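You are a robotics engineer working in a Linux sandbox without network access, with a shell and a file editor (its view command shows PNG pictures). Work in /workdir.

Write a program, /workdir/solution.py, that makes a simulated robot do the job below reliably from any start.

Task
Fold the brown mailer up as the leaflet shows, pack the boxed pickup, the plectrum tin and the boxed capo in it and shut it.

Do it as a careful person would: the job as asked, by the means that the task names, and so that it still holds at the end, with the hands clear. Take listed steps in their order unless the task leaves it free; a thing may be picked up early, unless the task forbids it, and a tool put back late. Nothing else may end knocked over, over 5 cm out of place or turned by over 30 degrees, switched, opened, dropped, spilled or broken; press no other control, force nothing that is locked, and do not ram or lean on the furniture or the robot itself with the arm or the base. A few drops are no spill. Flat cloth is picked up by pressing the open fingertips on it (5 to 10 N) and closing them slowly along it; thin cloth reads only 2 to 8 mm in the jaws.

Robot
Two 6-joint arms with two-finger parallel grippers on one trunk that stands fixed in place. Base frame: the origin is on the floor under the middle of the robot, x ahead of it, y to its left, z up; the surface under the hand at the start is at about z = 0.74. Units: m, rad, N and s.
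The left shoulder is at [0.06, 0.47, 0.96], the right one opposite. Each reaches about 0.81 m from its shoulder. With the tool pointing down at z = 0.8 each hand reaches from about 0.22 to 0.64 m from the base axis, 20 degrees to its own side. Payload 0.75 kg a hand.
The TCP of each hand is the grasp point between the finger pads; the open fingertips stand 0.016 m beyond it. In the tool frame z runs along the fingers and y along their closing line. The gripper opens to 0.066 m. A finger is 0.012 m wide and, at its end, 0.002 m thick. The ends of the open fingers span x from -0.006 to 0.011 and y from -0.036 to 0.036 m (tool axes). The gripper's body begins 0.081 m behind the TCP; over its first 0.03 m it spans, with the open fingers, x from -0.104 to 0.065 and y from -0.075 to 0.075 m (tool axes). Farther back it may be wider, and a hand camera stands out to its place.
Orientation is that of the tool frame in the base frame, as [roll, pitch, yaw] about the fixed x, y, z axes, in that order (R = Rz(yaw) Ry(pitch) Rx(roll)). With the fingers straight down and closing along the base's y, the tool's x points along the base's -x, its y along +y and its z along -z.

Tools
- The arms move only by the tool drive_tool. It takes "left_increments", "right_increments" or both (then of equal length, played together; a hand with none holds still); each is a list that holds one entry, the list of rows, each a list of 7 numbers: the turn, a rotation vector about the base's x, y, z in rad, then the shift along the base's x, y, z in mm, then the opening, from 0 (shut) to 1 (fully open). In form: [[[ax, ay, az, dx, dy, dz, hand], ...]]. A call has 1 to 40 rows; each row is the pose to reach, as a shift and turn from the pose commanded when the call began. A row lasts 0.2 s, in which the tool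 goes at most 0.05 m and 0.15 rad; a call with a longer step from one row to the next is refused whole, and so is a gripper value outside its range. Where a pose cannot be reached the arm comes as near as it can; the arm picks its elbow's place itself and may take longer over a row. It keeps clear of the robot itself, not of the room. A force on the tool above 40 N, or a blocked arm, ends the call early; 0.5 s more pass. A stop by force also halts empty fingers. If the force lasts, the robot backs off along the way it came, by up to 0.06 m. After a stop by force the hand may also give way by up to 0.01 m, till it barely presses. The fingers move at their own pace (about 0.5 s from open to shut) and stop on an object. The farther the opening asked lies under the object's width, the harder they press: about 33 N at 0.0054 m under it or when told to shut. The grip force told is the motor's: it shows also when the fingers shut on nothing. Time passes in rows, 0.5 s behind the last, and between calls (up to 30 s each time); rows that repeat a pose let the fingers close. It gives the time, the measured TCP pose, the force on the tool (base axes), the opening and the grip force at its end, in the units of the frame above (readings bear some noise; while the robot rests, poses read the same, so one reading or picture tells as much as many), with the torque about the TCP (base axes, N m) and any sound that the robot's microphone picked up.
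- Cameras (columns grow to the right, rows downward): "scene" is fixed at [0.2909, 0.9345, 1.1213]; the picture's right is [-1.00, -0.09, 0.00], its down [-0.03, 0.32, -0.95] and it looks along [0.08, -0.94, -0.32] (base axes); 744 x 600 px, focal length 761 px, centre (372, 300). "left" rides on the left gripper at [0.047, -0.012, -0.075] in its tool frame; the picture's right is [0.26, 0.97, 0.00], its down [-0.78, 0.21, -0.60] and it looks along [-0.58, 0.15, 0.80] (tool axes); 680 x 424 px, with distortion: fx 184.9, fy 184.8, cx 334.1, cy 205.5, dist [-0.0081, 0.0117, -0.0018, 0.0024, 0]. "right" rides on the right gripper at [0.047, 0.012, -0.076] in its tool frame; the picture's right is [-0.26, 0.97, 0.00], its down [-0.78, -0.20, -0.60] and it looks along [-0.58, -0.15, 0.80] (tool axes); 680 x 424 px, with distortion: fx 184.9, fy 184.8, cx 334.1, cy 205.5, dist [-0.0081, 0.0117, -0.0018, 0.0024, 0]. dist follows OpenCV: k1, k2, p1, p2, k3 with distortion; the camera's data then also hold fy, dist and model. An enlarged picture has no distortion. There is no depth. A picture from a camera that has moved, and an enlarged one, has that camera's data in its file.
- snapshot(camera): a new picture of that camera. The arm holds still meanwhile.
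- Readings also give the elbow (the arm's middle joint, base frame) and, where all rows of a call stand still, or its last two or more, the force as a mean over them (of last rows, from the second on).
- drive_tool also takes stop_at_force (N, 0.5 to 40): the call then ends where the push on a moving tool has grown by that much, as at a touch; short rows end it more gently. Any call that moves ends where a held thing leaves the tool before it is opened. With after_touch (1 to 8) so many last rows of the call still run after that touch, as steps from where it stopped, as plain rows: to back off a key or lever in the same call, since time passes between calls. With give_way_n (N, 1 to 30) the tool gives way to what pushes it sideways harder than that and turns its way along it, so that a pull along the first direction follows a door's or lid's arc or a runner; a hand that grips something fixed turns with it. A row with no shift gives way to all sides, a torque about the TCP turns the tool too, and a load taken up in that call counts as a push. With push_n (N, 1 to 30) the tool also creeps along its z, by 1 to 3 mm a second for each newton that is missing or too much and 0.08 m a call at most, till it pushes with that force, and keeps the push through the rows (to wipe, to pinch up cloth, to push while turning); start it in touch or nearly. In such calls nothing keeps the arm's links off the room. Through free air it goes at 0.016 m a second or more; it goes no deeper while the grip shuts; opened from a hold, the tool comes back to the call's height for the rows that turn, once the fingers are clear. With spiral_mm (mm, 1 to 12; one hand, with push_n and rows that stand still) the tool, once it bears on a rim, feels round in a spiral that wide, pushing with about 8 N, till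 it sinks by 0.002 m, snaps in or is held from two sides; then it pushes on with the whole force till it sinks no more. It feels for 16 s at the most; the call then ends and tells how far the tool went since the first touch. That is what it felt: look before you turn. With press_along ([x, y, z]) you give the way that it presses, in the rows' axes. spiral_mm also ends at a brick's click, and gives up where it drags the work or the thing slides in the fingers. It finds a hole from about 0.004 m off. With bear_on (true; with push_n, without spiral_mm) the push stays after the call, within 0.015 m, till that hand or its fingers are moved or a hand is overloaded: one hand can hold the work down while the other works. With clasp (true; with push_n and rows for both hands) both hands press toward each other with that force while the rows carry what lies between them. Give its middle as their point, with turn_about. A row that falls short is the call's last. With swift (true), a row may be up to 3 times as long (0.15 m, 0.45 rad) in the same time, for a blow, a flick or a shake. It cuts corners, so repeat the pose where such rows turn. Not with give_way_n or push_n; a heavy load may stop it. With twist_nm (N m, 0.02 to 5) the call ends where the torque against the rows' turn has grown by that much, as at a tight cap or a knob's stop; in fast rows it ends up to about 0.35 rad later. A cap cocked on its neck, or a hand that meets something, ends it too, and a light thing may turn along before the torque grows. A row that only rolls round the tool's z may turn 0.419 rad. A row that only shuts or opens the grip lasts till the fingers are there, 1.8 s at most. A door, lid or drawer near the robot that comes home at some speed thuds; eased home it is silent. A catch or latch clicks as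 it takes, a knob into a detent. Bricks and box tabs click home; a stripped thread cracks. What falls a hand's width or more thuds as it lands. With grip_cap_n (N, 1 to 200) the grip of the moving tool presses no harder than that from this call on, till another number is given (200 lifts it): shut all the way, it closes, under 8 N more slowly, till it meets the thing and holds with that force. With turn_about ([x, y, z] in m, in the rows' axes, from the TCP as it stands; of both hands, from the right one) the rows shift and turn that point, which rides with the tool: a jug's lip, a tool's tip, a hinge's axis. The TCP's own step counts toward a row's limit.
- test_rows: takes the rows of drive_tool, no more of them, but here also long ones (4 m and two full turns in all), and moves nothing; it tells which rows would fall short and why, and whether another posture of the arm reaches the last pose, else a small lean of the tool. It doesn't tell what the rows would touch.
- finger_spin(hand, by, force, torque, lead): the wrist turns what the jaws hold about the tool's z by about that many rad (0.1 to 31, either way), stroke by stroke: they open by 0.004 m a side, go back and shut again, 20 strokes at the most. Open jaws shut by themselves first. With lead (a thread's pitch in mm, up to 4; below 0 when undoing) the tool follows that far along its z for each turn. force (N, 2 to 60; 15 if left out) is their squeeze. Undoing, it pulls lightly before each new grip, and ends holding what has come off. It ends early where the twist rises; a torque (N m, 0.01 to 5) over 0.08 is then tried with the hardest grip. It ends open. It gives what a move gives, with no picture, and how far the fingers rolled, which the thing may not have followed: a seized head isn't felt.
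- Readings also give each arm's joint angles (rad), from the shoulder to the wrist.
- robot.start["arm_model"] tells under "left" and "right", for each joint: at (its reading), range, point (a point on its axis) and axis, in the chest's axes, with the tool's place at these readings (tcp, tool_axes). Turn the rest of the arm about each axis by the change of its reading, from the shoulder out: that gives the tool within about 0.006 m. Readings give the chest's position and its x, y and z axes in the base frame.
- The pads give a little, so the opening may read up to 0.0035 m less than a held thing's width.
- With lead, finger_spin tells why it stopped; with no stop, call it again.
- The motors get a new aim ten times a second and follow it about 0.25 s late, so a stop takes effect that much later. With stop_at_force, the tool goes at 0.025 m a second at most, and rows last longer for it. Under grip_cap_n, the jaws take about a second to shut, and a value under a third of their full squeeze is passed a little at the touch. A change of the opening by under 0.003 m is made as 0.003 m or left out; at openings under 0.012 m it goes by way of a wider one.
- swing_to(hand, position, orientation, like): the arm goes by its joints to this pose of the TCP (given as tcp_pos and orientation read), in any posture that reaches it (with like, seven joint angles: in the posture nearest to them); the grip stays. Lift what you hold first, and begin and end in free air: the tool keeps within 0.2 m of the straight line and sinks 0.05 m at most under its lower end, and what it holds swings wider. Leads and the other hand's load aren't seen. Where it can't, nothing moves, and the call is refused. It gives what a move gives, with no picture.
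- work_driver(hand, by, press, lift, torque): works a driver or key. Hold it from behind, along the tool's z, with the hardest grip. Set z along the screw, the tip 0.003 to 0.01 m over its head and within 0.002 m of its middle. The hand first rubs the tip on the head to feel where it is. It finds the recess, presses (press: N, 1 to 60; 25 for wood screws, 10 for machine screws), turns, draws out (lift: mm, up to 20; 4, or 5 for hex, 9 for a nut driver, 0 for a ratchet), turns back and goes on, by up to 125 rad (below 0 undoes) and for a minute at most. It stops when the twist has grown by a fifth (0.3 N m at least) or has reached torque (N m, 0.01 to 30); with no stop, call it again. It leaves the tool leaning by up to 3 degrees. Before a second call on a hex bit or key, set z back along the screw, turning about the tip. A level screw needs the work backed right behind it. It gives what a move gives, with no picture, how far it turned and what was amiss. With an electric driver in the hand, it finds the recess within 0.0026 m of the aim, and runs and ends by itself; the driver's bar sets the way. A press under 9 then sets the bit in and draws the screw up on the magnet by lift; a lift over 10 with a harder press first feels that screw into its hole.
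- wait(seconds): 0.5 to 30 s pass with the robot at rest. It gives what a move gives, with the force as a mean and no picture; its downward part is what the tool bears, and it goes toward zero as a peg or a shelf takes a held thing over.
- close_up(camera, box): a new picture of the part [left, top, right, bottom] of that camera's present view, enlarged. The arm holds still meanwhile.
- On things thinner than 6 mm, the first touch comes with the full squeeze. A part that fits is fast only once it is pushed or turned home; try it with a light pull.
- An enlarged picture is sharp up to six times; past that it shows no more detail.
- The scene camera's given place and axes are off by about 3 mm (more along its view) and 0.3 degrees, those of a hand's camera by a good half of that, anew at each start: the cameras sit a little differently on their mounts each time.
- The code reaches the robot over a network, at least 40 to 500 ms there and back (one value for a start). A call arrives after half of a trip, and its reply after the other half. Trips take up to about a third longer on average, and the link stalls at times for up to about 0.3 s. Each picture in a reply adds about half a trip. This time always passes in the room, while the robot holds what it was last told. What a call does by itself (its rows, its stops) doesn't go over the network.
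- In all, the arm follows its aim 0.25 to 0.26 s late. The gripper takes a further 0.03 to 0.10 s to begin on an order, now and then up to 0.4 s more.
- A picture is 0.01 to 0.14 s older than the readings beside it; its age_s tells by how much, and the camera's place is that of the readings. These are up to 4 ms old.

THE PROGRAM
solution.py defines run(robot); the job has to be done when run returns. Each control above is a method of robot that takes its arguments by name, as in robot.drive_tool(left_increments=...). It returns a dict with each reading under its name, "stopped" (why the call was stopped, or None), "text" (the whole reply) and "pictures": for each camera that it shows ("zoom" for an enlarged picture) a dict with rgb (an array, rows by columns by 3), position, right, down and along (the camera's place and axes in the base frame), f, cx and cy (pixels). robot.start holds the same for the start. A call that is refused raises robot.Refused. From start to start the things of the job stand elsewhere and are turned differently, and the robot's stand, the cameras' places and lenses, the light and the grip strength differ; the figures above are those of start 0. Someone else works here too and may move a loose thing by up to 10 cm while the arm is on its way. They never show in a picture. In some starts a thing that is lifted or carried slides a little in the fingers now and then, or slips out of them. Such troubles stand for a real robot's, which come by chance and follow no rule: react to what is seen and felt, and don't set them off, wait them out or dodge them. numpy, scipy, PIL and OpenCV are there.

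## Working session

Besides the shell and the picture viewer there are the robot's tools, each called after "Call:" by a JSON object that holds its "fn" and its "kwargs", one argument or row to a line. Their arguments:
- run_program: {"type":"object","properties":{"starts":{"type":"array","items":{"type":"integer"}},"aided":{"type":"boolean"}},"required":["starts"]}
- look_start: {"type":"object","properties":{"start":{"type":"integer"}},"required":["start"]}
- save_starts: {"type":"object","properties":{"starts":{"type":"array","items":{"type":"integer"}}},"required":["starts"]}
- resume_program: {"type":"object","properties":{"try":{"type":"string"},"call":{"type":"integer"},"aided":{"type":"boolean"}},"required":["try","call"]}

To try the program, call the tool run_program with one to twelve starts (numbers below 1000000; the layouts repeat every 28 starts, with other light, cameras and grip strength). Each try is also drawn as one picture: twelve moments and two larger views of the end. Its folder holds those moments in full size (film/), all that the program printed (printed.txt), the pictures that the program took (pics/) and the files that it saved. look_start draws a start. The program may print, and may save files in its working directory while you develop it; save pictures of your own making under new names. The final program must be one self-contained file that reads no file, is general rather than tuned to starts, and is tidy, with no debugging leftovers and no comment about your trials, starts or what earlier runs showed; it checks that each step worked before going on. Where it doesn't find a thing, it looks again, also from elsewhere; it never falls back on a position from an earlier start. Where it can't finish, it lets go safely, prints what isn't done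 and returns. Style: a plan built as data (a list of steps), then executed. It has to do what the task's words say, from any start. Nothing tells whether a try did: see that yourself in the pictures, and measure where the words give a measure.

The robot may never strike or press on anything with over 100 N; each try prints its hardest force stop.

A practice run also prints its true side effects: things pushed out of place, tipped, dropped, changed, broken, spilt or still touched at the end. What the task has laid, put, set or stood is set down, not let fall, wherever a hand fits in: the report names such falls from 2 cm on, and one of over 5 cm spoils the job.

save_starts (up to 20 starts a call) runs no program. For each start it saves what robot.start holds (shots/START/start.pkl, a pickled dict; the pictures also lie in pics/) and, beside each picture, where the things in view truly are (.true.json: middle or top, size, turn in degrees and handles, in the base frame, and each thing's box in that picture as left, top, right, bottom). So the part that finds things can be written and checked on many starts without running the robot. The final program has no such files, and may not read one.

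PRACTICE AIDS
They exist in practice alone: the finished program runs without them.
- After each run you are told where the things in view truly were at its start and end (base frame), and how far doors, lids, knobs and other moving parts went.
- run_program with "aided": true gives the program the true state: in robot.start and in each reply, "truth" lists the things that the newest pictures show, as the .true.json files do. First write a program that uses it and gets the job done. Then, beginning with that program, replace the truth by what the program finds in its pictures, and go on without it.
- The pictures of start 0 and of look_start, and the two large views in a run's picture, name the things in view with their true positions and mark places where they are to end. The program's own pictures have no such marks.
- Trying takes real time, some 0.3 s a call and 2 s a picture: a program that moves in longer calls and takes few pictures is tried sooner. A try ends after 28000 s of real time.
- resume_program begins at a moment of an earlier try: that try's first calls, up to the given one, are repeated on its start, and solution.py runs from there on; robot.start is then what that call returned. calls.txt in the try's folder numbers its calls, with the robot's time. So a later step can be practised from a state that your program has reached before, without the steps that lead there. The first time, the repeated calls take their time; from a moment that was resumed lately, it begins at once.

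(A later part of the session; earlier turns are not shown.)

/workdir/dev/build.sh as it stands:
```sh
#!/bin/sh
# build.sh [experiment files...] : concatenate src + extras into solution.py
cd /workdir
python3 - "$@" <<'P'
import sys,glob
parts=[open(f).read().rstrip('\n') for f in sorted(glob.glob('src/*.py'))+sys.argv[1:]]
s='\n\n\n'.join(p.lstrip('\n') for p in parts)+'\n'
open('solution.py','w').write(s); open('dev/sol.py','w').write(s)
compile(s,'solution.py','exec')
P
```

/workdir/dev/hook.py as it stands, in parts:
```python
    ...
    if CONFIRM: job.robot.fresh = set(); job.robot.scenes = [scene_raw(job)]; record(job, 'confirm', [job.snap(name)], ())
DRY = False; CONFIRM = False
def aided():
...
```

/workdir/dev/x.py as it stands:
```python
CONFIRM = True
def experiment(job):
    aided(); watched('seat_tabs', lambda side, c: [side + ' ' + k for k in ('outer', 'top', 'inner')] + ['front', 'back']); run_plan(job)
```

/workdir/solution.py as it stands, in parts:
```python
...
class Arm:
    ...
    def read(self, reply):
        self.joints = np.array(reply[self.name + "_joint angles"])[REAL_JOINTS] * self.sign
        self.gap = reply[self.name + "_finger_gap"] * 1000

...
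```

Call:
{"fn": "run_program", "kwargs": {
  "starts": [29,33,36,44,50,53],
  "aided": true
}}

```text
start 29: the program crashed; ended at 0 s after 0 calls; force stops 0; side effects: none; picture: runs/076_start29/film.png
truly, at the start (base frame, m): brown mailer middle [0.308, 0.075, 0.741], turned -69.0 degrees; boxed pickup middle [0.411, -0.232, 0.758], turned -45.0 degrees; brown mailer inside top [0.312, 0.076, 0.743], turned -69.0 degrees; plectrum tin middle [0.351, -0.287, 0.756], turned -54.0 degrees; boxed capo middle [0.293, -0.34, 0.756], turned -43.0 degrees; order board middle [0.354, -0.284, 0.744], turned -48.0 degrees; brown mailer front wall middle [0.218, 0.04, 0.741], turned to 0.0 degrees (shut 90.0, open 0.0); brown mailer right front ear middle [0.263, -0.074, 0.741], turned to -0.0 degrees (shut 90.0, open 0.0); brown mailer right outer wall middle [0.356, -0.05, 0.741], turned to 0.0 degrees (shut 90.0, open 0.0); brown mailer right wall top middle [0.37, -0.086, 0.741], turned to 0.0 degrees (shut 90.0, open 0.0); brown mailer right back ear middle [0.442, -0.005, 0.741], turned to 0.0 degrees (shut 90.0, open 0.0); brown mailer back wall middle [0.399, 0.11, 0.741], turned to -0.0 degrees (shut 90.0, open 0.0); brown mailer right inner wall middle [0.384, -0.122, 0.741], turned to 0.0 degrees (shut 90.0, open 0.0); brown mailer left front ear middle [0.175, 0.155, 0.741], turned to -0.0 degrees (shut 90.0, open 0.0); brown mailer left outer wall middle [0.26, 0.2, 0.741], turned to 0.0 degrees (shut 90.0, open 0.0); brown mailer left back ear middle [0.354, 0.224, 0.741], turned to 0.0 degrees (shut 90.0, open 0.0)
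truly, at the end (base frame, m): brown mailer middle [0.308, 0.075, 0.741], turned -69.0 degrees; boxed pickup middle [0.411, -0.232, 0.758], turned -45.0 degrees; brown mailer inside top [0.312, 0.076, 0.743], turned -69.0 degrees; plectrum tin middle [0.351, -0.287, 0.756], turned -54.0 degrees; boxed capo middle [0.293, -0.34, 0.756], turned -43.0 degrees; order board middle [0.354, -0.284, 0.744], turned -48.0 degrees; brown mailer front wall middle [0.218, 0.04, 0.741], turned to 0.0 degrees (shut 90.0, open 0.0); brown mailer right front ear middle [0.263, -0.074, 0.741], turned to -0.0 degrees (shut 90.0, open 0.0); brown mailer right outer wall middle [0.356, -0.05, 0.741], turned to 0.0 degrees (shut 90.0, open 0.0); brown mailer right wall top middle [0.37, -0.086, 0.741], turned to 0.0 degrees (shut 90.0, open 0.0); brown mailer right back ear middle [0.442, -0.005, 0.741], turned to 0.0 degrees (shut 90.0, open 0.0); brown mailer back wall middle [0.399, 0.11, 0.741], turned to -0.0 degrees (shut 90.0, open 0.0); brown mailer right inner wall middle [0.384, -0.122, 0.741], turned to 0.0 degrees (shut 90.0, open 0.0); brown mailer left front ear middle [0.175, 0.155, 0.741], turned to -0.0 degrees (shut 90.0, open 0.0); brown mailer left outer wall middle [0.26, 0.2, 0.741], turned to 0.0 degrees (shut 90.0, open 0.0); brown mailer left back ear middle [0.354, 0.224, 0.741], turned to 0.0 degrees (shut 90.0, open 0.0)
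truly, parts that move: brown mailer front wall turns from 90 (shut) to 0 (open) degrees: 0 at the start, 0 to 0 on the way, 0 at the end; brown mailer right front ear turns from 90 (shut) to 0 (open) degrees: -0 at the start, -0 to -0 on the way, -0 at the end; brown mailer right outer wall turns from 90 (shut) to 0 (open) degrees: 0 at the start, 0 to 0 on the way, 0 at the end; brown mailer right wall top turns from 90 (shut) to 0 (open) degrees: 0 at the start, 0 to 0 on the way, 0 at the end; brown mailer right back ear turns from 90 (shut) to 0 (open) degrees: 0 at the start, 0 to 0 on the way, 0 at the end; brown mailer back wall turns from 90 (shut) to 0 (open) degrees: -0 at the start, -0 to -0 on the way, -0 at the end; brown mailer right inner wall turns from 90 (shut) to 0 (open) degrees: 0 at the start, 0 to 0 on the way, 0 at the end; brown mailer left front ear turns from 90 (shut) to 0 (open) degrees: -0 at the start, -0 to -0 on the way, -0 at the end
Traceback (most recent call last):
  File "solution.py", line 2058, in run
    job = JOB = begin(robot)
                ~~~~~^^^^^^^
  File "solution.py", line 1946, in begin
    if not RESUME:
           ^^^^^^
NameError: name 'RESUME' is not defined

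start 33: the program crashed; ended at 0 s after 0 calls; force stops 0; side effects: none; picture: runs/076_start33/film.png
truly, at the start (base frame, m): brown mailer middle [0.316, 0.123, 0.741], turned -107.0 degrees; boxed pickup middle [0.503, -0.248, 0.758], turned -96.0 degrees; brown mailer inside top [0.319, 0.122, 0.743], turned -107.0 degrees; plectrum tin middle [0.422, -0.235, 0.756], turned -105.0 degrees; boxed capo middle [0.345, -0.222, 0.756], turned -94.0 degrees; order board middle [0.426, -0.236, 0.744], turned -99.0 degrees; brown mailer right outer wall middle [0.277, -0.005, 0.741], turned to 0.0 degrees (shut 90.0, open 0.0); brown mailer front wall middle [0.223, 0.151, 0.741], turned to 0.0 degrees (shut 90.0, open 0.0); brown mailer right front ear middle [0.189, 0.033, 0.741], turned to -0.0 degrees (shut 90.0, open 0.0); brown mailer right wall top middle [0.266, -0.042, 0.741], turned to 0.0 degrees (shut 90.0, open 0.0); brown mailer back wall middle [0.409, 0.096, 0.741], turned to -0.0 degrees (shut 90.0, open 0.0); brown mailer right back ear middle [0.372, -0.021, 0.741], turned to 0.0 degrees (shut 90.0, open 0.0); brown mailer right inner wall middle [0.255, -0.079, 0.741], turned to 0.0 degrees (shut 90.0, open 0.0); brown mailer left outer wall middle [0.354, 0.252, 0.741], turned to 0.0 degrees (shut 90.0, open 0.0); brown mailer left front ear middle [0.259, 0.268, 0.741], turned to -0.0 degrees (shut 90.0, open 0.0); brown mailer left back ear middle [0.442, 0.213, 0.741], turned to 0.0 degrees (shut 90.0, open 0.0)
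truly, at the end (base frame, m): brown mailer middle [0.316, 0.123, 0.741], turned -107.0 degrees; boxed pickup middle [0.503, -0.248, 0.758], turned -96.0 degrees; brown mailer inside top [0.319, 0.122, 0.743], turned -107.0 degrees; plectrum tin middle [0.422, -0.235, 0.756], turned -105.0 degrees; boxed capo middle [0.345, -0.222, 0.756], turned -94.0 degrees; order board middle [0.426, -0.236, 0.744], turned -99.0 degrees; brown mailer right outer wall middle [0.277, -0.005, 0.741], turned to 0.0 degrees (shut 90.0, open 0.0); brown mailer front wall middle [0.223, 0.151, 0.741], turned to 0.0 degrees (shut 90.0, open 0.0); brown mailer right front ear middle [0.189, 0.033, 0.741], turned to -0.0 degrees (shut 90.0, open 0.0); brown mailer right wall top middle [0.266, -0.042, 0.741], turned to 0.0 degrees (shut 90.0, open 0.0); brown mailer back wall middle [0.409, 0.096, 0.741], turned to -0.0 degrees (shut 90.0, open 0.0); brown mailer right back ear middle [0.372, -0.021, 0.741], turned to 0.0 degrees (shut 90.0, open 0.0); brown mailer right inner wall middle [0.255, -0.079, 0.741], turned to 0.0 degrees (shut 90.0, open 0.0); brown mailer left outer wall middle [0.354, 0.252, 0.741], turned to 0.0 degrees (shut 90.0, open 0.0); brown mailer left front ear middle [0.259, 0.268, 0.741], turned to -0.0 degrees (shut 90.0, open 0.0); brown mailer left back ear middle [0.442, 0.213, 0.741], turned to 0.0 degrees (shut 90.0, open 0.0)
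truly, parts that move: brown mailer right outer wall turns from 90 (shut) to 0 (open) degrees: 0 at the start, 0 to 0 on the way, 0 at the end; brown mailer front wall turns from 90 (shut) to 0 (open) degrees: 0 at the start, 0 to 0 on the way, 0 at the end; brown mailer right front ear turns from 90 (shut) to 0 (open) degrees: -0 at the start, -0 to -0 on the way, -0 at the end; brown mailer right wall top turns from 90 (shut) to 0 (open) degrees: 0 at the start, 0 to 0 on the way, 0 at the end; brown mailer back wall turns from 90 (shut) to 0 (open) degrees: -0 at the start, -0 to -0 on the way, -0 at the end; brown mailer right back ear turns from 90 (shut) to 0 (open) degrees: 0 at the start, 0 to 0 on the way, 0 at the end; brown mailer right inner wall turns from 90 (shut) to 0 (open) degrees: 0 at the start, 0 to 0 on the way, 0 at the end; brown mailer left outer wall turns from 90 (shut) to 0 (open) degrees: 0 at the start, 0 to 0 on the way, 0 at the end
Traceback (most recent call last):
  File "solution.py", line 2058, in run
    job = JOB = begin(robot)
                ~~~~~^^^^^^^
  File "solution.py", line 1946, in begin
    if not RESUME:
           ^^^^^^
NameError: name 'RESUME' is not defined

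start 36: the program crashed; ended at 0 s after 0 calls; force stops 0; side effects: none; picture: runs/076_start36/film.png
truly, at the start (base frame, m): brown mailer middle [0.341, 0.294, 0.741], turned -80.0 degrees; boxed pickup middle [0.458, -0.06, 0.758], turned -18.0 degrees; brown mailer inside top [0.345, 0.295, 0.743], turned -80.0 degrees; plectrum tin middle [0.429, -0.137, 0.756], turned -27.0 degrees; boxed capo middle [0.402, -0.21, 0.756], turned -16.0 degrees; order board middle [0.43, -0.133, 0.744], turned -21.0 degrees; brown mailer back wall middle [0.436, 0.312, 0.741], turned to -0.0 degrees (shut 90.0, open 0.0); brown mailer left back ear middle [0.413, 0.432, 0.741], turned to 0.0 degrees (shut 90.0, open 0.0); brown mailer left outer wall middle [0.316, 0.426, 0.741], turned to 0.0 degrees (shut 90.0, open 0.0); brown mailer lid middle [0.53, 0.329, 0.741], turned to -0.0 degrees (shut 90.0, open 0.0); brown mailer right inner wall middle [0.379, 0.086, 0.741], turned to 0.0 degrees (shut 90.0, open 0.0); brown mailer left lid wing middle [0.51, 0.441, 0.741], turned to 0.0 degrees (shut 90.0, open 0.0); brown mailer left wall top middle [0.309, 0.464, 0.741], turned to 0.0 degrees (shut 90.0, open 0.0); brown mailer right back ear middle [0.457, 0.191, 0.741], turned to 0.0 degrees (shut 90.0, open 0.0); brown mailer front wall middle [0.245, 0.277, 0.741], turned to 0.0 degrees (shut 90.0, open 0.0); brown mailer right wall top middle [0.372, 0.124, 0.741], turned to 0.0 degrees (shut 90.0, open 0.0)
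truly, at the end (base frame, m): brown mailer middle [0.341, 0.294, 0.741], turned -80.0 degrees; boxed pickup middle [0.458, -0.06, 0.758], turned -18.0 degrees; brown mailer inside top [0.345, 0.295, 0.743], turned -80.0 degrees; plectrum tin middle [0.429, -0.137, 0.756], turned -27.0 degrees; boxed capo middle [0.402, -0.21, 0.756], turned -16.0 degrees; order board middle [0.43, -0.133, 0.744], turned -21.0 degrees; brown mailer back wall middle [0.436, 0.312, 0.741], turned to -0.0 degrees (shut 90.0, open 0.0); brown mailer left back ear middle [0.413, 0.432, 0.741], turned to 0.0 degrees (shut 90.0, open 0.0); brown mailer left outer wall middle [0.316, 0.426, 0.741], turned to 0.0 degrees (shut 90.0, open 0.0); brown mailer lid middle [0.53, 0.329, 0.741], turned to -0.0 degrees (shut 90.0, open 0.0); brown mailer right inner wall middle [0.379, 0.086, 0.741], turned to 0.0 degrees (shut 90.0, open 0.0); brown mailer left lid wing middle [0.51, 0.441, 0.741], turned to 0.0 degrees (shut 90.0, open 0.0); brown mailer left wall top middle [0.309, 0.464, 0.741], turned to 0.0 degrees (shut 90.0, open 0.0); brown mailer right back ear middle [0.457, 0.191, 0.741], turned to 0.0 degrees (shut 90.0, open 0.0); brown mailer front wall middle [0.245, 0.277, 0.741], turned to 0.0 degrees (shut 90.0, open 0.0); brown mailer right wall top middle [0.372, 0.124, 0.741], turned to 0.0 degrees (shut 90.0, open 0.0)
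truly, parts that move: brown mailer back wall turns from 90 (shut) to 0 (open) degrees: -0 at the start, -0 to -0 on the way, -0 at the end; brown mailer left back ear turns from 90 (shut) to 0 (open) degrees: 0 at the start, 0 to 0 on the way, 0 at the end; brown mailer left outer wall turns from 90 (shut) to 0 (open) degrees: 0 at the start, 0 to 0 on the way, 0 at the end; brown mailer lid turns from 90 (shut) to 0 (open) degrees: -0 at the start, -0 to -0 on the way, -0 at the end; brown mailer right inner wall turns from 90 (shut) to 0 (open) degrees: 0 at the start, 0 to 0 on the way, 0 at the end; brown mailer left lid wing turns from 90 (shut) to 0 (open) degrees: 0 at the start, 0 to 0 on the way, 0 at the end; brown mailer left wall top turns from 90 (shut) to 0 (open) degrees: 0 at the start, 0 to 0 on the way, 0 at the end; brown mailer right back ear turns from 90 (shut) to 0 (open) degrees: 0 at the start, 0 to 0 on the way, 0 at the end
Traceback (most recent call last):
  File "solution.py", line 2058, in run
    job = JOB = begin(robot)
                ~~~~~^^^^^^^
  File "solution.py", line 1946, in begin
    if not RESUME:
           ^^^^^^
NameError: name 'RESUME' is not defined

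start 44: the program crashed; ended at 0 s after 0 calls; force stops 0; side effects: none; picture: runs/076_start44/film.png
truly, at the start (base frame, m): brown mailer middle [0.336, 0.137, 0.741], turned -52.0 degrees; boxed pickup middle [0.547, -0.245, 0.758], turned -87.0 degrees; brown mailer inside top [0.339, 0.139, 0.743], turned -52.0 degrees; plectrum tin middle [0.465, -0.245, 0.756], turned -96.0 degrees; boxed capo middle [0.387, -0.245, 0.756], turned -85.0 degrees; brown mailer front wall middle [0.26, 0.078, 0.741], turned to 0.0 degrees (shut 90.0, open 0.0); order board middle [0.469, -0.245, 0.744], turned -90.0 degrees; brown mailer back wall middle [0.413, 0.196, 0.741], turned to -0.0 degrees (shut 90.0, open 0.0); brown mailer right outer wall middle [0.418, 0.031, 0.741], turned to 0.0 degrees (shut 90.0, open 0.0); brown mailer right front ear middle [0.336, -0.019, 0.741], turned to -0.0 degrees (shut 90.0, open 0.0); brown mailer left outer wall middle [0.254, 0.243, 0.741], turned to 0.0 degrees (shut 90.0, open 0.0); brown mailer right back ear middle [0.487, 0.099, 0.741], turned to 0.0 degrees (shut 90.0, open 0.0); brown mailer right wall top middle [0.442, 0.0, 0.741], turned to 0.0 degrees (shut 90.0, open 0.0); brown mailer left front ear middle [0.186, 0.175, 0.741], turned to -0.0 degrees (shut 90.0, open 0.0); brown mailer left back ear middle [0.337, 0.292, 0.741], turned to 0.0 degrees (shut 90.0, open 0.0); brown mailer right inner wall middle [0.465, -0.03, 0.741], turned to 0.0 degrees (shut 90.0, open 0.0)
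truly, at the end (base frame, m): brown mailer middle [0.336, 0.137, 0.741], turned -52.0 degrees; boxed pickup middle [0.547, -0.245, 0.758], turned -87.0 degrees; brown mailer inside top [0.339, 0.139, 0.743], turned -52.0 degrees; plectrum tin middle [0.465, -0.245, 0.756], turned -96.0 degrees; boxed capo middle [0.387, -0.245, 0.756], turned -85.0 degrees; brown mailer front wall middle [0.26, 0.078, 0.741], turned to 0.0 degrees (shut 90.0, open 0.0); order board middle [0.469, -0.245, 0.744], turned -90.0 degrees; brown mailer back wall middle [0.413, 0.196, 0.741], turned to -0.0 degrees (shut 90.0, open 0.0); brown mailer right outer wall middle [0.418, 0.031, 0.741], turned to 0.0 degrees (shut 90.0, open 0.0); brown mailer right front ear middle [0.336, -0.019, 0.741], turned to -0.0 degrees (shut 90.0, open 0.0); brown mailer left outer wall middle [0.254, 0.243, 0.741], turned to 0.0 degrees (shut 90.0, open 0.0); brown mailer right back ear middle [0.487, 0.099, 0.741], turned to 0.0 degrees (shut 90.0, open 0.0); brown mailer right wall top middle [0.442, 0.0, 0.741], turned to 0.0 degrees (shut 90.0, open 0.0); brown mailer left front ear middle [0.186, 0.175, 0.741], turned to -0.0 degrees (shut 90.0, open 0.0); brown mailer left back ear middle [0.337, 0.292, 0.741], turned to 0.0 degrees (shut 90.0, open 0.0); brown mailer right inner wall middle [0.465, -0.03, 0.741], turned to 0.0 degrees (shut 90.0, open 0.0)
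truly, parts that move: brown mailer front wall turns from 90 (shut) to 0 (open) degrees: 0 at the start, 0 to 0 on the way, 0 at the end; brown mailer back wall turns from 90 (shut) to 0 (open) degrees: -0 at the start, -0 to -0 on the way, -0 at the end; brown mailer right outer wall turns from 90 (shut) to 0 (open) degrees: 0 at the start, 0 to 0 on the way, 0 at the end; brown mailer right front ear turns from 90 (shut) to 0 (open) degrees: -0 at the start, -0 to -0 on the way, -0 at the end; brown mailer left outer wall turns from 90 (shut) to 0 (open) degrees: 0 at the start, 0 to 0 on the way, 0 at the end; brown mailer right back ear turns from 90 (shut) to 0 (open) degrees: 0 at the start, 0 to 0 on the way, 0 at the end; brown mailer right wall top turns from 90 (shut) to 0 (open) degrees: 0 at the start, 0 to 0 on the way, 0 at the end; brown mailer left front ear turns from 90 (shut) to 0 (open) degrees: -0 at the start, -0 to -0 on the way, -0 at the end
Traceback (most recent call last):
  File "solution.py", line 2058, in run
    job = JOB = begin(robot)
                ~~~~~^^^^^^^
  File "solution.py", line 1946, in begin
    if not RESUME:
           ^^^^^^
NameError: name 'RESUME' is not defined

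start 50: the program crashed; ended at 0 s after 0 calls; force stops 0; side effects: none; picture: runs/076_start50/film.png
truly, at the start (base frame, m): brown mailer middle [0.369, 0.244, 0.741], turned -82.0 degrees; boxed pickup middle [0.474, -0.202, 0.758], turned -146.0 degrees; brown mailer inside top [0.372, 0.245, 0.743], turned -82.0 degrees; plectrum tin middle [0.432, -0.132, 0.756], turned -155.0 degrees; boxed capo middle [0.392, -0.064, 0.756], turned -144.0 degrees; order board middle [0.434, -0.135, 0.744], turned -149.0 degrees; brown mailer right inner wall middle [0.399, 0.035, 0.741], turned to 0.0 degrees (shut 90.0, open 0.0); brown mailer back wall middle [0.465, 0.258, 0.741], turned to -0.0 degrees (shut 90.0, open 0.0); brown mailer front wall middle [0.273, 0.23, 0.741], turned to 0.0 degrees (shut 90.0, open 0.0); brown mailer right wall top middle [0.393, 0.073, 0.741], turned to 0.0 degrees (shut 90.0, open 0.0); brown mailer left outer wall middle [0.349, 0.377, 0.741], turned to 0.0 degrees (shut 90.0, open 0.0); brown mailer right outer wall middle [0.388, 0.112, 0.741], turned to 0.0 degrees (shut 90.0, open 0.0); brown mailer left back ear middle [0.446, 0.379, 0.741], turned to 0.0 degrees (shut 90.0, open 0.0); brown mailer left front ear middle [0.256, 0.352, 0.741], turned to -0.0 degrees (shut 90.0, open 0.0); brown mailer right back ear middle [0.481, 0.137, 0.741], turned to 0.0 degrees (shut 90.0, open 0.0); brown mailer right front ear middle [0.291, 0.109, 0.741], turned to -0.0 degrees (shut 90.0, open 0.0)
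truly, at the end (base frame, m): brown mailer middle [0.369, 0.244, 0.741], turned -82.0 degrees; boxed pickup middle [0.474, -0.202, 0.758], turned -146.0 degrees; brown mailer inside top [0.372, 0.245, 0.743], turned -82.0 degrees; plectrum tin middle [0.432, -0.132, 0.756], turned -155.0 degrees; boxed capo middle [0.392, -0.064, 0.756], turned -144.0 degrees; order board middle [0.434, -0.135, 0.744], turned -149.0 degrees; brown mailer right inner wall middle [0.399, 0.035, 0.741], turned to 0.0 degrees (shut 90.0, open 0.0); brown mailer back wall middle [0.465, 0.258, 0.741], turned to -0.0 degrees (shut 90.0, open 0.0); brown mailer front wall middle [0.273, 0.23, 0.741], turned to 0.0 degrees (shut 90.0, open 0.0); brown mailer right wall top middle [0.393, 0.073, 0.741], turned to 0.0 degrees (shut 90.0, open 0.0); brown mailer left outer wall middle [0.349, 0.377, 0.741], turned to 0.0 degrees (shut 90.0, open 0.0); brown mailer right outer wall middle [0.388, 0.112, 0.741], turned to 0.0 degrees (shut 90.0, open 0.0); brown mailer left back ear middle [0.446, 0.379, 0.741], turned to 0.0 degrees (shut 90.0, open 0.0); brown mailer left front ear middle [0.256, 0.352, 0.741], turned to -0.0 degrees (shut 90.0, open 0.0); brown mailer right back ear middle [0.481, 0.137, 0.741], turned to 0.0 degrees (shut 90.0, open 0.0); brown mailer right front ear middle [0.291, 0.109, 0.741], turned to -0.0 degrees (shut 90.0, open 0.0)
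truly, parts that move: brown mailer right inner wall turns from 90 (shut) to 0 (open) degrees: 0 at the start, 0 to 0 on the way, 0 at the end; brown mailer back wall turns from 90 (shut) to 0 (open) degrees: -0 at the start, -0 to -0 on the way, -0 at the end; brown mailer front wall turns from 90 (shut) to 0 (open) degrees: 0 at the start, 0 to 0 on the way, 0 at the end; brown mailer right wall top turns from 90 (shut) to 0 (open) degrees: 0 at the start, 0 to 0 on the way, 0 at the end; brown mailer left outer wall turns from 90 (shut) to 0 (open) degrees: 0 at the start, 0 to 0 on the way, 0 at the end; brown mailer right outer wall turns from 90 (shut) to 0 (open) degrees: 0 at the start, 0 to 0 on the way, 0 at the end; brown mailer left back ear turns from 90 (shut) to 0 (open) degrees: 0 at the start, 0 to 0 on the way, 0 at the end; brown mailer left front ear turns from 90 (shut) to 0 (open) degrees: -0 at the start, -0 to -0 on the way, -0 at the end
Traceback (most recent call last):
  File "solution.py", line 2058, in run
    job = JOB = begin(robot)
                ~~~~~^^^^^^^
  File "solution.py", line 1946, in begin
    if not RESUME:
           ^^^^^^
NameError: name 'RESUME' is not defined

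start 53: the program crashed; ended at 0 s after 0 calls; force stops 0; side effects: none; picture: runs/076_start53/film.png
truly, at the start (base frame, m): brown mailer middle [0.294, 0.119, 0.741], turned -100.0 degrees; boxed pickup middle [0.264, -0.347, 0.758], turned 142.0 degrees; brown mailer inside top [0.297, 0.118, 0.743], turned -100.0 degrees; plectrum tin middle [0.318, -0.285, 0.756], turned 133.0 degrees; boxed capo middle [0.369, -0.226, 0.756], turned 144.0 degrees; brown mailer back wall middle [0.389, 0.101, 0.741], turned to -0.0 degrees (shut 90.0, open 0.0); brown mailer right back ear middle [0.366, -0.019, 0.741], turned to 0.0 degrees (shut 90.0, open 0.0); brown mailer right outer wall middle [0.269, -0.013, 0.741], turned to 0.0 degrees (shut 90.0, open 0.0); brown mailer lid middle [0.483, 0.084, 0.741], turned to -0.0 degrees (shut 90.0, open 0.0); brown mailer right wall top middle [0.262, -0.051, 0.741], turned to 0.0 degrees (shut 90.0, open 0.0); brown mailer front wall middle [0.198, 0.136, 0.741], turned to 0.0 degrees (shut 90.0, open 0.0); brown mailer right lid wing middle [0.463, -0.028, 0.741], turned to 0.0 degrees (shut 90.0, open 0.0); brown mailer left back ear middle [0.41, 0.222, 0.741], turned to 0.0 degrees (shut 90.0, open 0.0); brown mailer right front ear middle [0.177, 0.015, 0.741], turned to -0.0 degrees (shut 90.0, open 0.0); brown mailer left outer wall middle [0.318, 0.251, 0.741], turned to 0.0 degrees (shut 90.0, open 0.0); brown mailer right inner wall middle [0.256, -0.089, 0.741], turned to 0.0 degrees (shut 90.0, open 0.0)
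truly, at the end (base frame, m): brown mailer middle [0.294, 0.119, 0.741], turned -100.0 degrees; boxed pickup middle [0.264, -0.347, 0.758], turned 142.0 degrees; brown mailer inside top [0.297, 0.118, 0.743], turned -100.0 degrees; plectrum tin middle [0.318, -0.285, 0.756], turned 133.0 degrees; boxed capo middle [0.369, -0.226, 0.756], turned 144.0 degrees; brown mailer back wall middle [0.389, 0.101, 0.741], turned to -0.0 degrees (shut 90.0, open 0.0); brown mailer right back ear middle [0.366, -0.019, 0.741], turned to 0.0 degrees (shut 90.0, open 0.0); brown mailer right outer wall middle [0.269, -0.013, 0.741], turned to 0.0 degrees (shut 90.0, open 0.0); brown mailer lid middle [0.483, 0.084, 0.741], turned to -0.0 degrees (shut 90.0, open 0.0); brown mailer right wall top middle [0.262, -0.051, 0.741], turned to 0.0 degrees (shut 90.0, open 0.0); brown mailer front wall middle [0.198, 0.136, 0.741], turned to 0.0 degrees (shut 90.0, open 0.0); brown mailer right lid wing middle [0.463, -0.028, 0.741], turned to 0.0 degrees (shut 90.0, open 0.0); brown mailer left back ear middle [0.41, 0.222, 0.741], turned to 0.0 degrees (shut 90.0, open 0.0); brown mailer right front ear middle [0.177, 0.015, 0.741], turned to -0.0 degrees (shut 90.0, open 0.0); brown mailer left outer wall middle [0.318, 0.251, 0.741], turned to 0.0 degrees (shut 90.0, open 0.0); brown mailer right inner wall middle [0.256, -0.089, 0.741], turned to 0.0 degrees (shut 90.0, open 0.0)
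truly, parts that move: brown mailer back wall turns from 90 (shut) to 0 (open) degrees: -0 at the start, -0 to -0 on the way, -0 at the end; brown mailer right back ear turns from 90 (shut) to 0 (open) degrees: 0 at the start, 0 to 0 on the way, 0 at the end; brown mailer right outer wall turns from 90 (shut) to 0 (open) degrees: 0 at the start, 0 to 0 on the way, 0 at the end; brown mailer lid turns from 90 (shut) to 0 (open) degrees: -0 at the start, -0 to -0 on the way, -0 at the end; brown mailer right wall top turns from 90 (shut) to 0 (open) degrees: 0 at the start, 0 to 0 on the way, 0 at the end; brown mailer front wall turns from 90 (shut) to 0 (open) degrees: 0 at the start, 0 to 0 on the way, 0 at the end; brown mailer right lid wing turns from 90 (shut) to 0 (open) degrees: 0 at the start, 0 to 0 on the way, 0 at the end; brown mailer left back ear turns from 90 (shut) to 0 (open) degrees: 0 at the start, 0 to 0 on the way, 0 at the end
Traceback (most recent call last):
  File "solution.py", line 2058, in run
    job = JOB = begin(robot)
                ~~~~~^^^^^^^
  File "solution.py", line 1946, in begin
    if not RESUME:
           ^^^^^^
NameError: name 'RESUME' is not defined
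```

```bash
cd /workdir; sed -i 's/^DRY = False; CONFIRM = False/DRY = False; CONFIRM = False; RESUME = None/' dev/hook.py
cat > dev/names.py <<'E'
"undefined global names in solution.py"
import dis, builtins, types, runpy, sys
src=open('/workdir/solution.py').read(); g=runpy.run_path('/workdir/solution.py'); stored=set(); used={}
def walk(c):
    for i in dis.get_instructions(c):
        if i.opname=='LOAD_GLOBAL': used.setdefault(i.argval,c.co_name)
    for k in c.co_consts:
        if isinstance(k,types.CodeType): walk(k)
walk(compile(src,'s','exec'))
bad={k:v for k,v in used.items() if k not in g and not hasattr(builtins,k) and k!='JOB'}
if bad: print('UNDEFINED',bad)
E
echo 'python3 dev/names.py' >> dev/build.sh; sh dev/build.sh dev/hook.py dev/x.py; rm -rf runs/076_*; echo ok
```

```text
ok
```

Call:
{"fn": "run_program", "kwargs": {
  "starts": [29,33,36,44,50,53],
  "aided": true
}}

```text
start 29: the program ran to its end; ended at 2024 s after 618 calls; force stops 1, the hardest at 50 N; side effects: none; picture: runs/077_start29/film.png
truly, at the start (base frame, m): brown mailer middle [0.308, 0.075, 0.741], turned -69.0 degrees; boxed pickup middle [0.411, -0.232, 0.758], turned -45.0 degrees; brown mailer inside top [0.312, 0.076, 0.743], turned -69.0 degrees; plectrum tin middle [0.351, -0.287, 0.756], turned -54.0 degrees; boxed capo middle [0.293, -0.34, 0.756], turned -43.0 degrees; order board middle [0.354, -0.284, 0.744], turned -48.0 degrees; brown mailer front wall middle [0.218, 0.04, 0.741], turned to 0.0 degrees (shut 90.0, open 0.0); brown mailer right front ear middle [0.263, -0.074, 0.741], turned to -0.0 degrees (shut 90.0, open 0.0); brown mailer right outer wall middle [0.356, -0.05, 0.741], turned to 0.0 degrees (shut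 90.0, open 0.0); brown mailer right wall top middle [0.37, -0.086, 0.741], turned to 0.0 degrees (shut 90.0, open 0.0); brown mailer right back ear middle [0.442, -0.005, 0.741], turned to 0.0 degrees (shut 90.0, open 0.0); brown mailer back wall middle [0.399, 0.11, 0.741], turned to -0.0 degrees (shut 90.0, open 0.0); brown mailer right inner wall middle [0.384, -0.122, 0.741], turned to 0.0 degrees (shut 90.0, open 0.0); brown mailer left front ear middle [0.175, 0.155, 0.741], turned to -0.0 degrees (shut 90.0, open 0.0); brown mailer left outer wall middle [0.26, 0.2, 0.741], turned to 0.0 degrees (shut 90.0, open 0.0); brown mailer left back ear middle [0.354, 0.224, 0.741], turned to 0.0 degrees (shut 90.0, open 0.0)
truly, at the end (base frame, m): brown mailer middle [0.303, 0.087, 0.741], turned -88.0 degrees
truly, parts that move: brown mailer front wall turns from 90 (shut) to 0 (open) degrees: 0 at the start, 0 to 89.5 on the way, 89.3 at the end; brown mailer right front ear turns from 90 (shut) to 0 (open) degrees: -0 at the start, -0 to 146.5 on the way, 89.5 at the end; brown mailer right outer wall turns from 90 (shut) to 0 (open) degrees: 0 at the start, 0 to 90.3 on the way, 89.6 at the end; brown mailer right wall top turns from 90 (shut) to 0 (open) degrees: 0 at the start, -0.1 to 94.9 on the way, 94.1 at the end; brown mailer right back ear turns from 90 (shut) to 0 (open) degrees: 0 at the start, -69.7 to 135.1 on the way, 89.6 at the end; brown mailer back wall turns from 90 (shut) to 0 (open) degrees: -0 at the start, -0 to 159.6 on the way, 90.9 at the end; brown mailer right inner wall turns from 90 (shut) to 0 (open) degrees: 0 at the start, -0.1 to 109.6 on the way, 85.3 at the end; brown mailer left front ear turns from 90 (shut) to 0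 (open) degrees: -0 at the start, -0 to 143.9 on the way, 89.6 at the end
pack the pickup: stopped in row 6 (right hand): the held thing left the tool; the commanded pose is now the measured one
pack the pickup: stopped in row 22 (right hand): the held thing left the tool; the commanded pose is now the measured one
turn the wings in: stopped in row 32 (left hand): the force on the tool passed its limit at 50 N (the readings are from after the stop); the commanded pose is now the measured one
* DONE {'lay the blank square': 3, 'pack the pickup': 3, 'bend the tuck flap': 2, 'turn the wings in': 2} x=303 y=87 yaw=2 front=89 RFE=90 RO=90 RT=94 RBE=90 back=91 RI=85 LFE=90 LO=90 LBE=90 LT=94 LI=86 LW=97 lid=91 tuck=88 RW=97

start 33: the program ran to its end; ended at 1806 s after 642 calls; force stops 1, the hardest at 54 N; side effects: none; picture: runs/077_start33/film.png
truly, at the start (base frame, m): brown mailer middle [0.316, 0.123, 0.741], turned -107.0 degrees; boxed pickup middle [0.503, -0.248, 0.758], turned -96.0 degrees; brown mailer inside top [0.319, 0.122, 0.743], turned -107.0 degrees; plectrum tin middle [0.422, -0.235, 0.756], turned -105.0 degrees; boxed capo middle [0.345, -0.222, 0.756], turned -94.0 degrees; order board middle [0.426, -0.236, 0.744], turned -99.0 degrees; brown mailer right outer wall middle [0.277, -0.005, 0.741], turned to 0.0 degrees (shut 90.0, open 0.0); brown mailer front wall middle [0.223, 0.151, 0.741], turned to 0.0 degrees (shut 90.0, open 0.0); brown mailer right front ear middle [0.189, 0.033, 0.741], turned to -0.0 degrees (shut 90.0, open 0.0); brown mailer right wall top middle [0.266, -0.042, 0.741], turned to 0.0 degrees (shut 90.0, open 0.0); brown mailer back wall middle [0.409, 0.096, 0.741], turned to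 -0.0 degrees (shut 90.0, open 0.0); brown mailer right back ear middle [0.372, -0.021, 0.741], turned to 0.0 degrees (shut 90.0, open 0.0); brown mailer right inner wall middle [0.255, -0.079, 0.741], turned to 0.0 degrees (shut 90.0, open 0.0); brown mailer left outer wall middle [0.354, 0.252, 0.741], turned to 0.0 degrees (shut 90.0, open 0.0); brown mailer left front ear middle [0.259, 0.268, 0.741], turned to -0.0 degrees (shut 90.0, open 0.0); brown mailer left back ear middle [0.442, 0.213, 0.741], turned to 0.0 degrees (shut 90.0, open 0.0)
truly, at the end (base frame, m): 
truly, parts that move: brown mailer right outer wall turns from 90 (shut) to 0 (open) degrees: 0 at the start, 0 to 90.3 on the way, 89.6 at the end; brown mailer front wall turns from 90 (shut) to 0 (open) degrees: 0 at the start, 0 to 91.5 on the way, 89.3 at the end; brown mailer right front ear turns from 90 (shut) to 0 (open) degrees: -0 at the start, -0 to 148.2 on the way, 89.5 at the end; brown mailer right wall top turns from 90 (shut) to 0 (open) degrees: 0 at the start, 0 to 94.2 on the way, 93.5 at the end; brown mailer back wall turns from 90 (shut) to 0 (open) degrees: -0 at the start, -0 to 156.1 on the way, 90.9 at the end; brown mailer right back ear turns from 90 (shut) to 0 (open) degrees: 0 at the start, -58.4 to 134.6 on the way, 89.6 at the end; brown mailer right inner wall turns from 90 (shut) to 0 (open) degrees: 0 at the start, 0 to 118.4 on the way, 85.9 at the end; brown mailer left outer wall turns from 90 (shut) to 0 (open) degrees: 0 at the start, -2.3 to 90.3 on the way, 89.6 at the end
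turn the left back ear in: stopped in row 26 (left hand): the arm was blocked (hand on something outside); the commanded pose is now the measured one
turn the wings in: stopped in row 33 (left hand): the force on the tool passed its limit at 54 N (the readings are from after the stop); the commanded pose is now the measured one
* DONE {'lay the blank square': 3, 'turn the left back ear in': 2, 'roll the left side wall over': 2, 'bend the tuck flap': 2, 'turn the wings in': 2} x=304 y=101 yaw=4 RO=90 front=89 RFE=90 RT=94 back=91 RBE=90 RI=86 LO=90 LFE=90 LBE=90 LT=94 LI=86 LW=97 lid=91 RW=96 tuck=88

start 36: the program ran to its end; ended at 1380 s after 443 calls; force stops 0; side effects: wj order board was pushed out of place; wj box front is still touched; picture: runs/077_start36/film.png
truly, at the start (base frame, m): brown mailer middle [0.341, 0.294, 0.741], turned -80.0 degrees; boxed pickup middle [0.458, -0.06, 0.758], turned -18.0 degrees; brown mailer inside top [0.345, 0.295, 0.743], turned -80.0 degrees; plectrum tin middle [0.429, -0.137, 0.756], turned -27.0 degrees; boxed capo middle [0.402, -0.21, 0.756], turned -16.0 degrees; order board middle [0.43, -0.133, 0.744], turned -21.0 degrees; brown mailer back wall middle [0.436, 0.312, 0.741], turned to -0.0 degrees (shut 90.0, open 0.0); brown mailer left back ear middle [0.413, 0.432, 0.741], turned to 0.0 degrees (shut 90.0, open 0.0); brown mailer left outer wall middle [0.316, 0.426, 0.741], turned to 0.0 degrees (shut 90.0, open 0.0); brown mailer lid middle [0.53, 0.329, 0.741], turned to -0.0 degrees (shut 90.0, open 0.0); brown mailer right inner wall middle [0.379, 0.086, 0.741], turned to 0.0 degrees (shut 90.0, open 0.0); brown mailer left lid wing middle [0.51, 0.441, 0.741],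 turned to 0.0 degrees (shut 90.0, open 0.0); brown mailer left wall top middle [0.309, 0.464, 0.741], turned to 0.0 degrees (shut 90.0, open 0.0); brown mailer right back ear middle [0.457, 0.191, 0.741], turned to 0.0 degrees (shut 90.0, open 0.0); brown mailer front wall middle [0.245, 0.277, 0.741], turned to 0.0 degrees (shut 90.0, open 0.0); brown mailer right wall top middle [0.372, 0.124, 0.741], turned to 0.0 degrees (shut 90.0, open 0.0)
truly, at the end (base frame, m): brown mailer middle [0.404, 0.101, 0.741], turned -89.0 degrees; boxed pickup middle [0.39, -0.233, 0.758], turned -18.0 degrees; brown mailer inside top [0.408, 0.101, 0.743], turned -89.0 degrees; plectrum tin middle [0.362, -0.31, 0.756], turned -26.0 degrees; boxed capo middle [0.336, -0.383, 0.756], turned -15.0 degrees; brown mailer front wall middle [0.341, 0.099, 0.777], turned to 87.6 degrees (shut 90.0, open 0.0); brown mailer left front ear middle [0.366, 0.2, 0.777], turned to 78.8 degrees (shut 90.0, open 0.0); brown mailer left back ear middle [0.438, 0.201, 0.777], turned to 79.9 degrees (shut 90.0, open 0.0); brown mailer back wall middle [0.467, 0.102, 0.777], turned to 87.3 degrees (shut 90.0, open 0.0); brown mailer right front ear middle [0.371, 0.002, 0.777], turned to 84.4 degrees (shut 90.0, open 0.0); brown mailer left outer wall middle [0.401, 0.234, 0.742], turned to 0.0 degrees (shut 90.0, open 0.0); brown mailer lid middle [0.47, 0.102, 0.872], turned to 1.6 degrees (shut 90.0, open 0.0); brown mailer right inner wall middle [0.407, -0.014, 0.813], turned to 71.5 degrees (shut 90.0, open 0.0); brown mailer right back ear middle [0.442, 0.004, 0.777], turned to 84.2 degrees (shut 90.0, open 0.0); brown mailer left wall top middle [0.4, 0.273, 0.742], turned to 0.7 degrees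 (shut 90.0, open 0.0); brown mailer right outer wall middle [0.407, -0.022, 0.768], turned to 47.2 degrees (shut 90.0, open 0.0)
truly, parts that move: brown mailer back wall turns from 90 (shut) to 0 (open) degrees: -0 at the start, -0 to 156.2 on the way, 87.3 at the end; brown mailer left back ear turns from 90 (shut) to 0 (open) degrees: 0 at the start, -59 to 134.7 on the way, 79.9 at the end; brown mailer left outer wall turns from 90 (shut) to 0 (open) degrees: 0 at the start, -2.1 to 0.6 on the way, 0 at the end; brown mailer lid turns from 90 (shut) to 0 (open) degrees: -0 at the start, -0.1 to 16 on the way, 1.6 at the end; brown mailer right inner wall turns from 90 (shut) to 0 (open) degrees: 0 at the start, -0.3 to 118.5 on the way, 71.5 at the end; brown mailer left lid wing turns from 90 (shut) to 0 (open) degrees: 0 at the start, 0 to 0.1 on the way, 0.1 at the end; brown mailer left wall top turns from 90 (shut) to 0 (open) degrees: 0 at the start, 0 to 1.2 on the way, 0.7 at the end; brown mailer right back ear turns from 90 (shut) to 0 (open) degrees: 0 at the start, -59 to 133.5 on the way, 84.2 at the end
turn the left back ear in: stopped in row 27 (left hand): the arm was blocked (hand on something outside); the commanded pose is now the measured one
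* gave up: roll the right side wall over {'lay the blank square': 3, 'turn the left back ear in': 2, 'roll the right side wall over': 4} x=404 y=101 back=87 LBE=80 lid=2 RI=72 RBE=84 front=88 RT=39 RFE=84 RO=47 LFE=79

start 44: the program ran to its end; ended at 477 s after 179 calls; force stops 0; side effects: none; picture: runs/077_start44/film.png
truly, at the start (base frame, m): brown mailer middle [0.336, 0.137, 0.741], turned -52.0 degrees; boxed pickup middle [0.547, -0.245, 0.758], turned -87.0 degrees; brown mailer inside top [0.339, 0.139, 0.743], turned -52.0 degrees; plectrum tin middle [0.465, -0.245, 0.756], turned -96.0 degrees; boxed capo middle [0.387, -0.245, 0.756], turned -85.0 degrees; brown mailer front wall middle [0.26, 0.078, 0.741], turned to 0.0 degrees (shut 90.0, open 0.0); order board middle [0.469, -0.245, 0.744], turned -90.0 degrees; brown mailer back wall middle [0.413, 0.196, 0.741], turned to -0.0 degrees (shut 90.0, open 0.0); brown mailer right outer wall middle [0.418, 0.031, 0.741], turned to 0.0 degrees (shut 90.0, open 0.0); brown mailer right front ear middle [0.336, -0.019, 0.741], turned to -0.0 degrees (shut 90.0, open 0.0); brown mailer left outer wall middle [0.254, 0.243, 0.741], turned to 0.0 degrees (shut 90.0, open 0.0); brown mailer right back ear middle [0.487, 0.099, 0.741], turned to 0.0 degrees (shut 90.0, open 0.0); brown mailer right wall top middle [0.442, 0.0, 0.741], turned to 0.0 degrees (shut 90.0, open 0.0); brown mailer left front ear middle [0.186, 0.175, 0.741], turned to -0.0 degrees (shut 90.0, open 0.0); brown mailer left back ear middle [0.337, 0.292, 0.741], turned to 0.0 degrees (shut 90.0, open 0.0); brown mailer right inner wall middle [0.465, -0.03, 0.741], turned to 0.0 degrees (shut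 90.0, open 0.0)
truly, at the end (base frame, m): brown mailer middle [0.391, 0.071, 0.742], turned -84.0 degrees; boxed pickup middle [0.547, -0.245, 0.758], turned -87.0 degrees; brown mailer inside top [0.395, 0.071, 0.743], turned -84.0 degrees; plectrum tin middle [0.465, -0.245, 0.756], turned -96.0 degrees; boxed capo middle [0.387, -0.245, 0.756], turned -85.0 degrees
truly, parts that move: brown mailer front wall turns from 90 (shut) to 0 (open) degrees: 0 at the start, 0 to 1 on the way, 0.8 at the end; brown mailer back wall turns from 90 (shut) to 0 (open) degrees: -0 at the start, -0 to 159.6 on the way, 88.1 at the end; brown mailer right outer wall turns from 90 (shut) to 0 (open) degrees: 0 at the start, 0 to 1.3 on the way, 0 at the end; brown mailer right front ear turns from 90 (shut) to 0 (open) degrees: -0 at the start, -0 to 1.4 on the way, 1.1 at the end; brown mailer left outer wall turns from 90 (shut) to 0 (open) degrees: 0 at the start, -1.3 to 0.2 on the way, -0 at the end; brown mailer right back ear turns from 90 (shut) to 0 (open) degrees: 0 at the start, -69.9 to 0 on the way, -39.9 at the end; brown mailer right wall top turns from 90 (shut) to 0 (open) degrees: 0 at the start, 0 to 0.7 on the way, 0.7 at the end; brown mailer left front ear turns from 90 (shut) to 0 (open) degrees: -0 at the start, -0 to 0.4 on the way, 0.4 at the end
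turn the left back ear in: stopped in row 27 (left hand): the arm was blocked (hand on something outside); the commanded pose is now the measured one
* gave up: lay the blank square {'lay the blank square': 4} x=391 y=71 yaw=6 back=88 RBE=-40 LBE=4

start 50: the program ran to its end; ended at 1376 s after 457 calls; force stops 1, the hardest at 40 N; side effects: wj order board was pushed out of place; wj goods pickup was dropped, not set down; boxed pickup was let fall 6 cm into its place; picture: runs/077_start50/film.png
truly, at the start (base frame, m): brown mailer middle [0.369, 0.244, 0.741], turned -82.0 degrees; boxed pickup middle [0.474, -0.202, 0.758], turned -146.0 degrees; brown mailer inside top [0.372, 0.245, 0.743], turned -82.0 degrees; plectrum tin middle [0.432, -0.132, 0.756], turned -155.0 degrees; boxed capo middle [0.392, -0.064, 0.756], turned -144.0 degrees; order board middle [0.434, -0.135, 0.744], turned -149.0 degrees; brown mailer right inner wall middle [0.399, 0.035, 0.741], turned to 0.0 degrees (shut 90.0, open 0.0); brown mailer back wall middle [0.465, 0.258, 0.741], turned to -0.0 degrees (shut 90.0, open 0.0); brown mailer front wall middle [0.273, 0.23, 0.741], turned to 0.0 degrees (shut 90.0, open 0.0); brown mailer right wall top middle [0.393, 0.073, 0.741], turned to 0.0 degrees (shut 90.0, open 0.0); brown mailer left outer wall middle [0.349, 0.377, 0.741], turned to 0.0 degrees (shut 90.0, open 0.0); brown mailer right outer wall middle [0.388, 0.112, 0.741], turned to 0.0 degrees (shut 90.0, open 0.0); brown mailer left back ear middle [0.446, 0.379, 0.741], turned to 0.0 degrees (shut 90.0, open 0.0); brown mailer left front ear middle [0.256, 0.352, 0.741], turned to -0.0 degrees (shut 90.0, open 0.0); brown mailer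 right back ear middle [0.481, 0.137, 0.741], turned to 0.0 degrees (shut 90.0, open 0.0); brown mailer right front ear middle [0.291, 0.109, 0.741], turned to -0.0 degrees (shut 90.0, open 0.0)
truly, at the end (base frame, m): brown mailer middle [0.259, 0.119, 0.741], turned -93.0 degrees; boxed pickup middle [0.369, -0.023, 0.75], turned -3.0 degrees; brown mailer inside top [0.263, 0.119, 0.743], turned -93.0 degrees; plectrum tin middle [0.534, -0.297, 0.756], turned -155.0 degrees; boxed capo middle [0.493, -0.23, 0.756], turned -144.0 degrees; brown mailer left lid wing middle [0.302, 0.23, 0.868], turned to -1.1 degrees (shut 90.0, open 0.0)
truly, parts that move: brown mailer right inner wall turns from 90 (shut) to 0 (open) degrees: 0 at the start, 0 to 111.1 on the way, 84.9 at the end; brown mailer back wall turns from 90 (shut) to 0 (open) degrees: -0 at the start, -0 to 160.5 on the way, 90.7 at the end; brown mailer front wall turns from 90 (shut) to 0 (open) degrees: 0 at the start, 0 to 90.9 on the way, 89.5 at the end; brown mailer right wall top turns from 90 (shut) to 0 (open) degrees: 0 at the start, -0.1 to 94.6 on the way, 94.5 at the end; brown mailer left outer wall turns from 90 (shut) to 0 (open) degrees: 0 at the start, -0.8 to 90.3 on the way, 89.6 at the end; brown mailer right outer wall turns from 90 (shut) to 0 (open) degrees: 0 at the start, 0 to 90.3 on the way, 89.6 at the end; brown mailer left back ear turns from 90 (shut) to 0 (open) degrees: 0 at the start, -72.7 to 136.9 on the way, 89.6 at the end; brown mailer left front ear turns from 90 (shut) to 0 (open) degrees: -0 at the start, -0 to 147.5 on the way, 89.6 at the end
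turn the left back ear in: stopped in row 26 (left hand): the arm was blocked (hand on something outside); the commanded pose is now the measured one
pack the pickup: stopped in row 11 (right hand): the force on the tool passed its limit at 40 N (the readings are from after the stop); the commanded pose is now the measured one
pack the pickup: no room for the right hand
pack the pickup: no room for the right hand
* gave up: pack the pickup {'lay the blank square': 3, 'turn the left back ear in': 2, 'pack the pickup': 4} x=259 y=119 yaw=-3 RI=85 back=91 front=90 RT=94 LO=90 RO=90 LBE=90 LFE=90 RBE=90 RFE=90 LT=87 lid=24 LI=93

start 53: the program ran to its end; ended at 1746 s after 566 calls; force stops 1, the hardest at 52 N; side effects: none; picture: runs/077_start53/film.png
truly, at the start (base frame, m): brown mailer middle [0.294, 0.119, 0.741], turned -100.0 degrees; boxed pickup middle [0.264, -0.347, 0.758], turned 142.0 degrees; brown mailer inside top [0.297, 0.118, 0.743], turned -100.0 degrees; plectrum tin middle [0.318, -0.285, 0.756], turned 133.0 degrees; boxed capo middle [0.369, -0.226, 0.756], turned 144.0 degrees; brown mailer back wall middle [0.389, 0.101, 0.741], turned to -0.0 degrees (shut 90.0, open 0.0); brown mailer right back ear middle [0.366, -0.019, 0.741], turned to 0.0 degrees (shut 90.0, open 0.0); brown mailer right outer wall middle [0.269, -0.013, 0.741], turned to 0.0 degrees (shut 90.0, open 0.0); brown mailer lid middle [0.483, 0.084, 0.741], turned to -0.0 degrees (shut 90.0, open 0.0); brown mailer right wall top middle [0.262, -0.051, 0.741], turned to 0.0 degrees (shut 90.0, open 0.0); brown mailer front wall middle [0.198, 0.136, 0.741], turned to 0.0 degrees (shut 90.0, open 0.0); brown mailer right lid wing middle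 [0.463, -0.028, 0.741], turned to 0.0 degrees (shut 90.0, open 0.0); brown mailer left back ear middle [0.41, 0.222, 0.741], turned to 0.0 degrees (shut 90.0, open 0.0); brown mailer right front ear middle [0.177, 0.015, 0.741], turned to -0.0 degrees (shut 90.0, open 0.0); brown mailer left outer wall middle [0.318, 0.251, 0.741], turned to 0.0 degrees (shut 90.0, open 0.0); brown mailer right inner wall middle [0.256, -0.089, 0.741], turned to 0.0 degrees (shut 90.0, open 0.0)
truly, at the end (base frame, m): 
truly, parts that move: brown mailer back wall turns from 90 (shut) to 0 (open) degrees: -0 at the start, -0 to 159.8 on the way, 90.8 at the end; brown mailer right back ear turns from 90 (shut) to 0 (open) degrees: 0 at the start, -70.3 to 133.1 on the way, 89.6 at the end; brown mailer right outer wall turns from 90 (shut) to 0 (open) degrees: 0 at the start, -0.2 to 90.3 on the way, 89.6 at the end; brown mailer lid turns from 90 (shut) to 0 (open) degrees: -0 at the start, -5.4 to 91.5 on the way, 91.5 at the end; brown mailer right wall top turns from 90 (shut) to 0 (open) degrees: 0 at the start, 0 to 94.9 on the way, 93.7 at the end; brown mailer front wall turns from 90 (shut) to 0 (open) degrees: 0 at the start, 0 to 89.9 on the way, 89.3 at the end; brown mailer right lid wing turns from 90 (shut) to 0 (open) degrees: 0 at the start, -2.1 to 143.3 on the way, 96.4 at the end; brown mailer left back ear turns from 90 (shut) to 0 (open) degrees: 0 at the start, -70.3 to 131.6 on the way, 89.5 at the end
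turn the left back ear in: stopped in row 27 (left hand): the arm was blocked (hand on something outside); the commanded pose is now the measured one
turn the wings in: stopped in row 32 (left hand): the force on the tool passed its limit at 52 N (the readings are from after the stop); the commanded pose is now the measured one
* DONE {'turn the left back ear in': 2, 'bend the tuck flap': 2, 'turn the wings in': 2} x=294 y=88 yaw=8 back=91 RBE=90 RO=90 lid=92 RT=94 front=89 RW=96 LBE=90 RFE=90 LO=90 RI=86 LT=94 LFE=90 LI=86 LW=97 tuck=88
```

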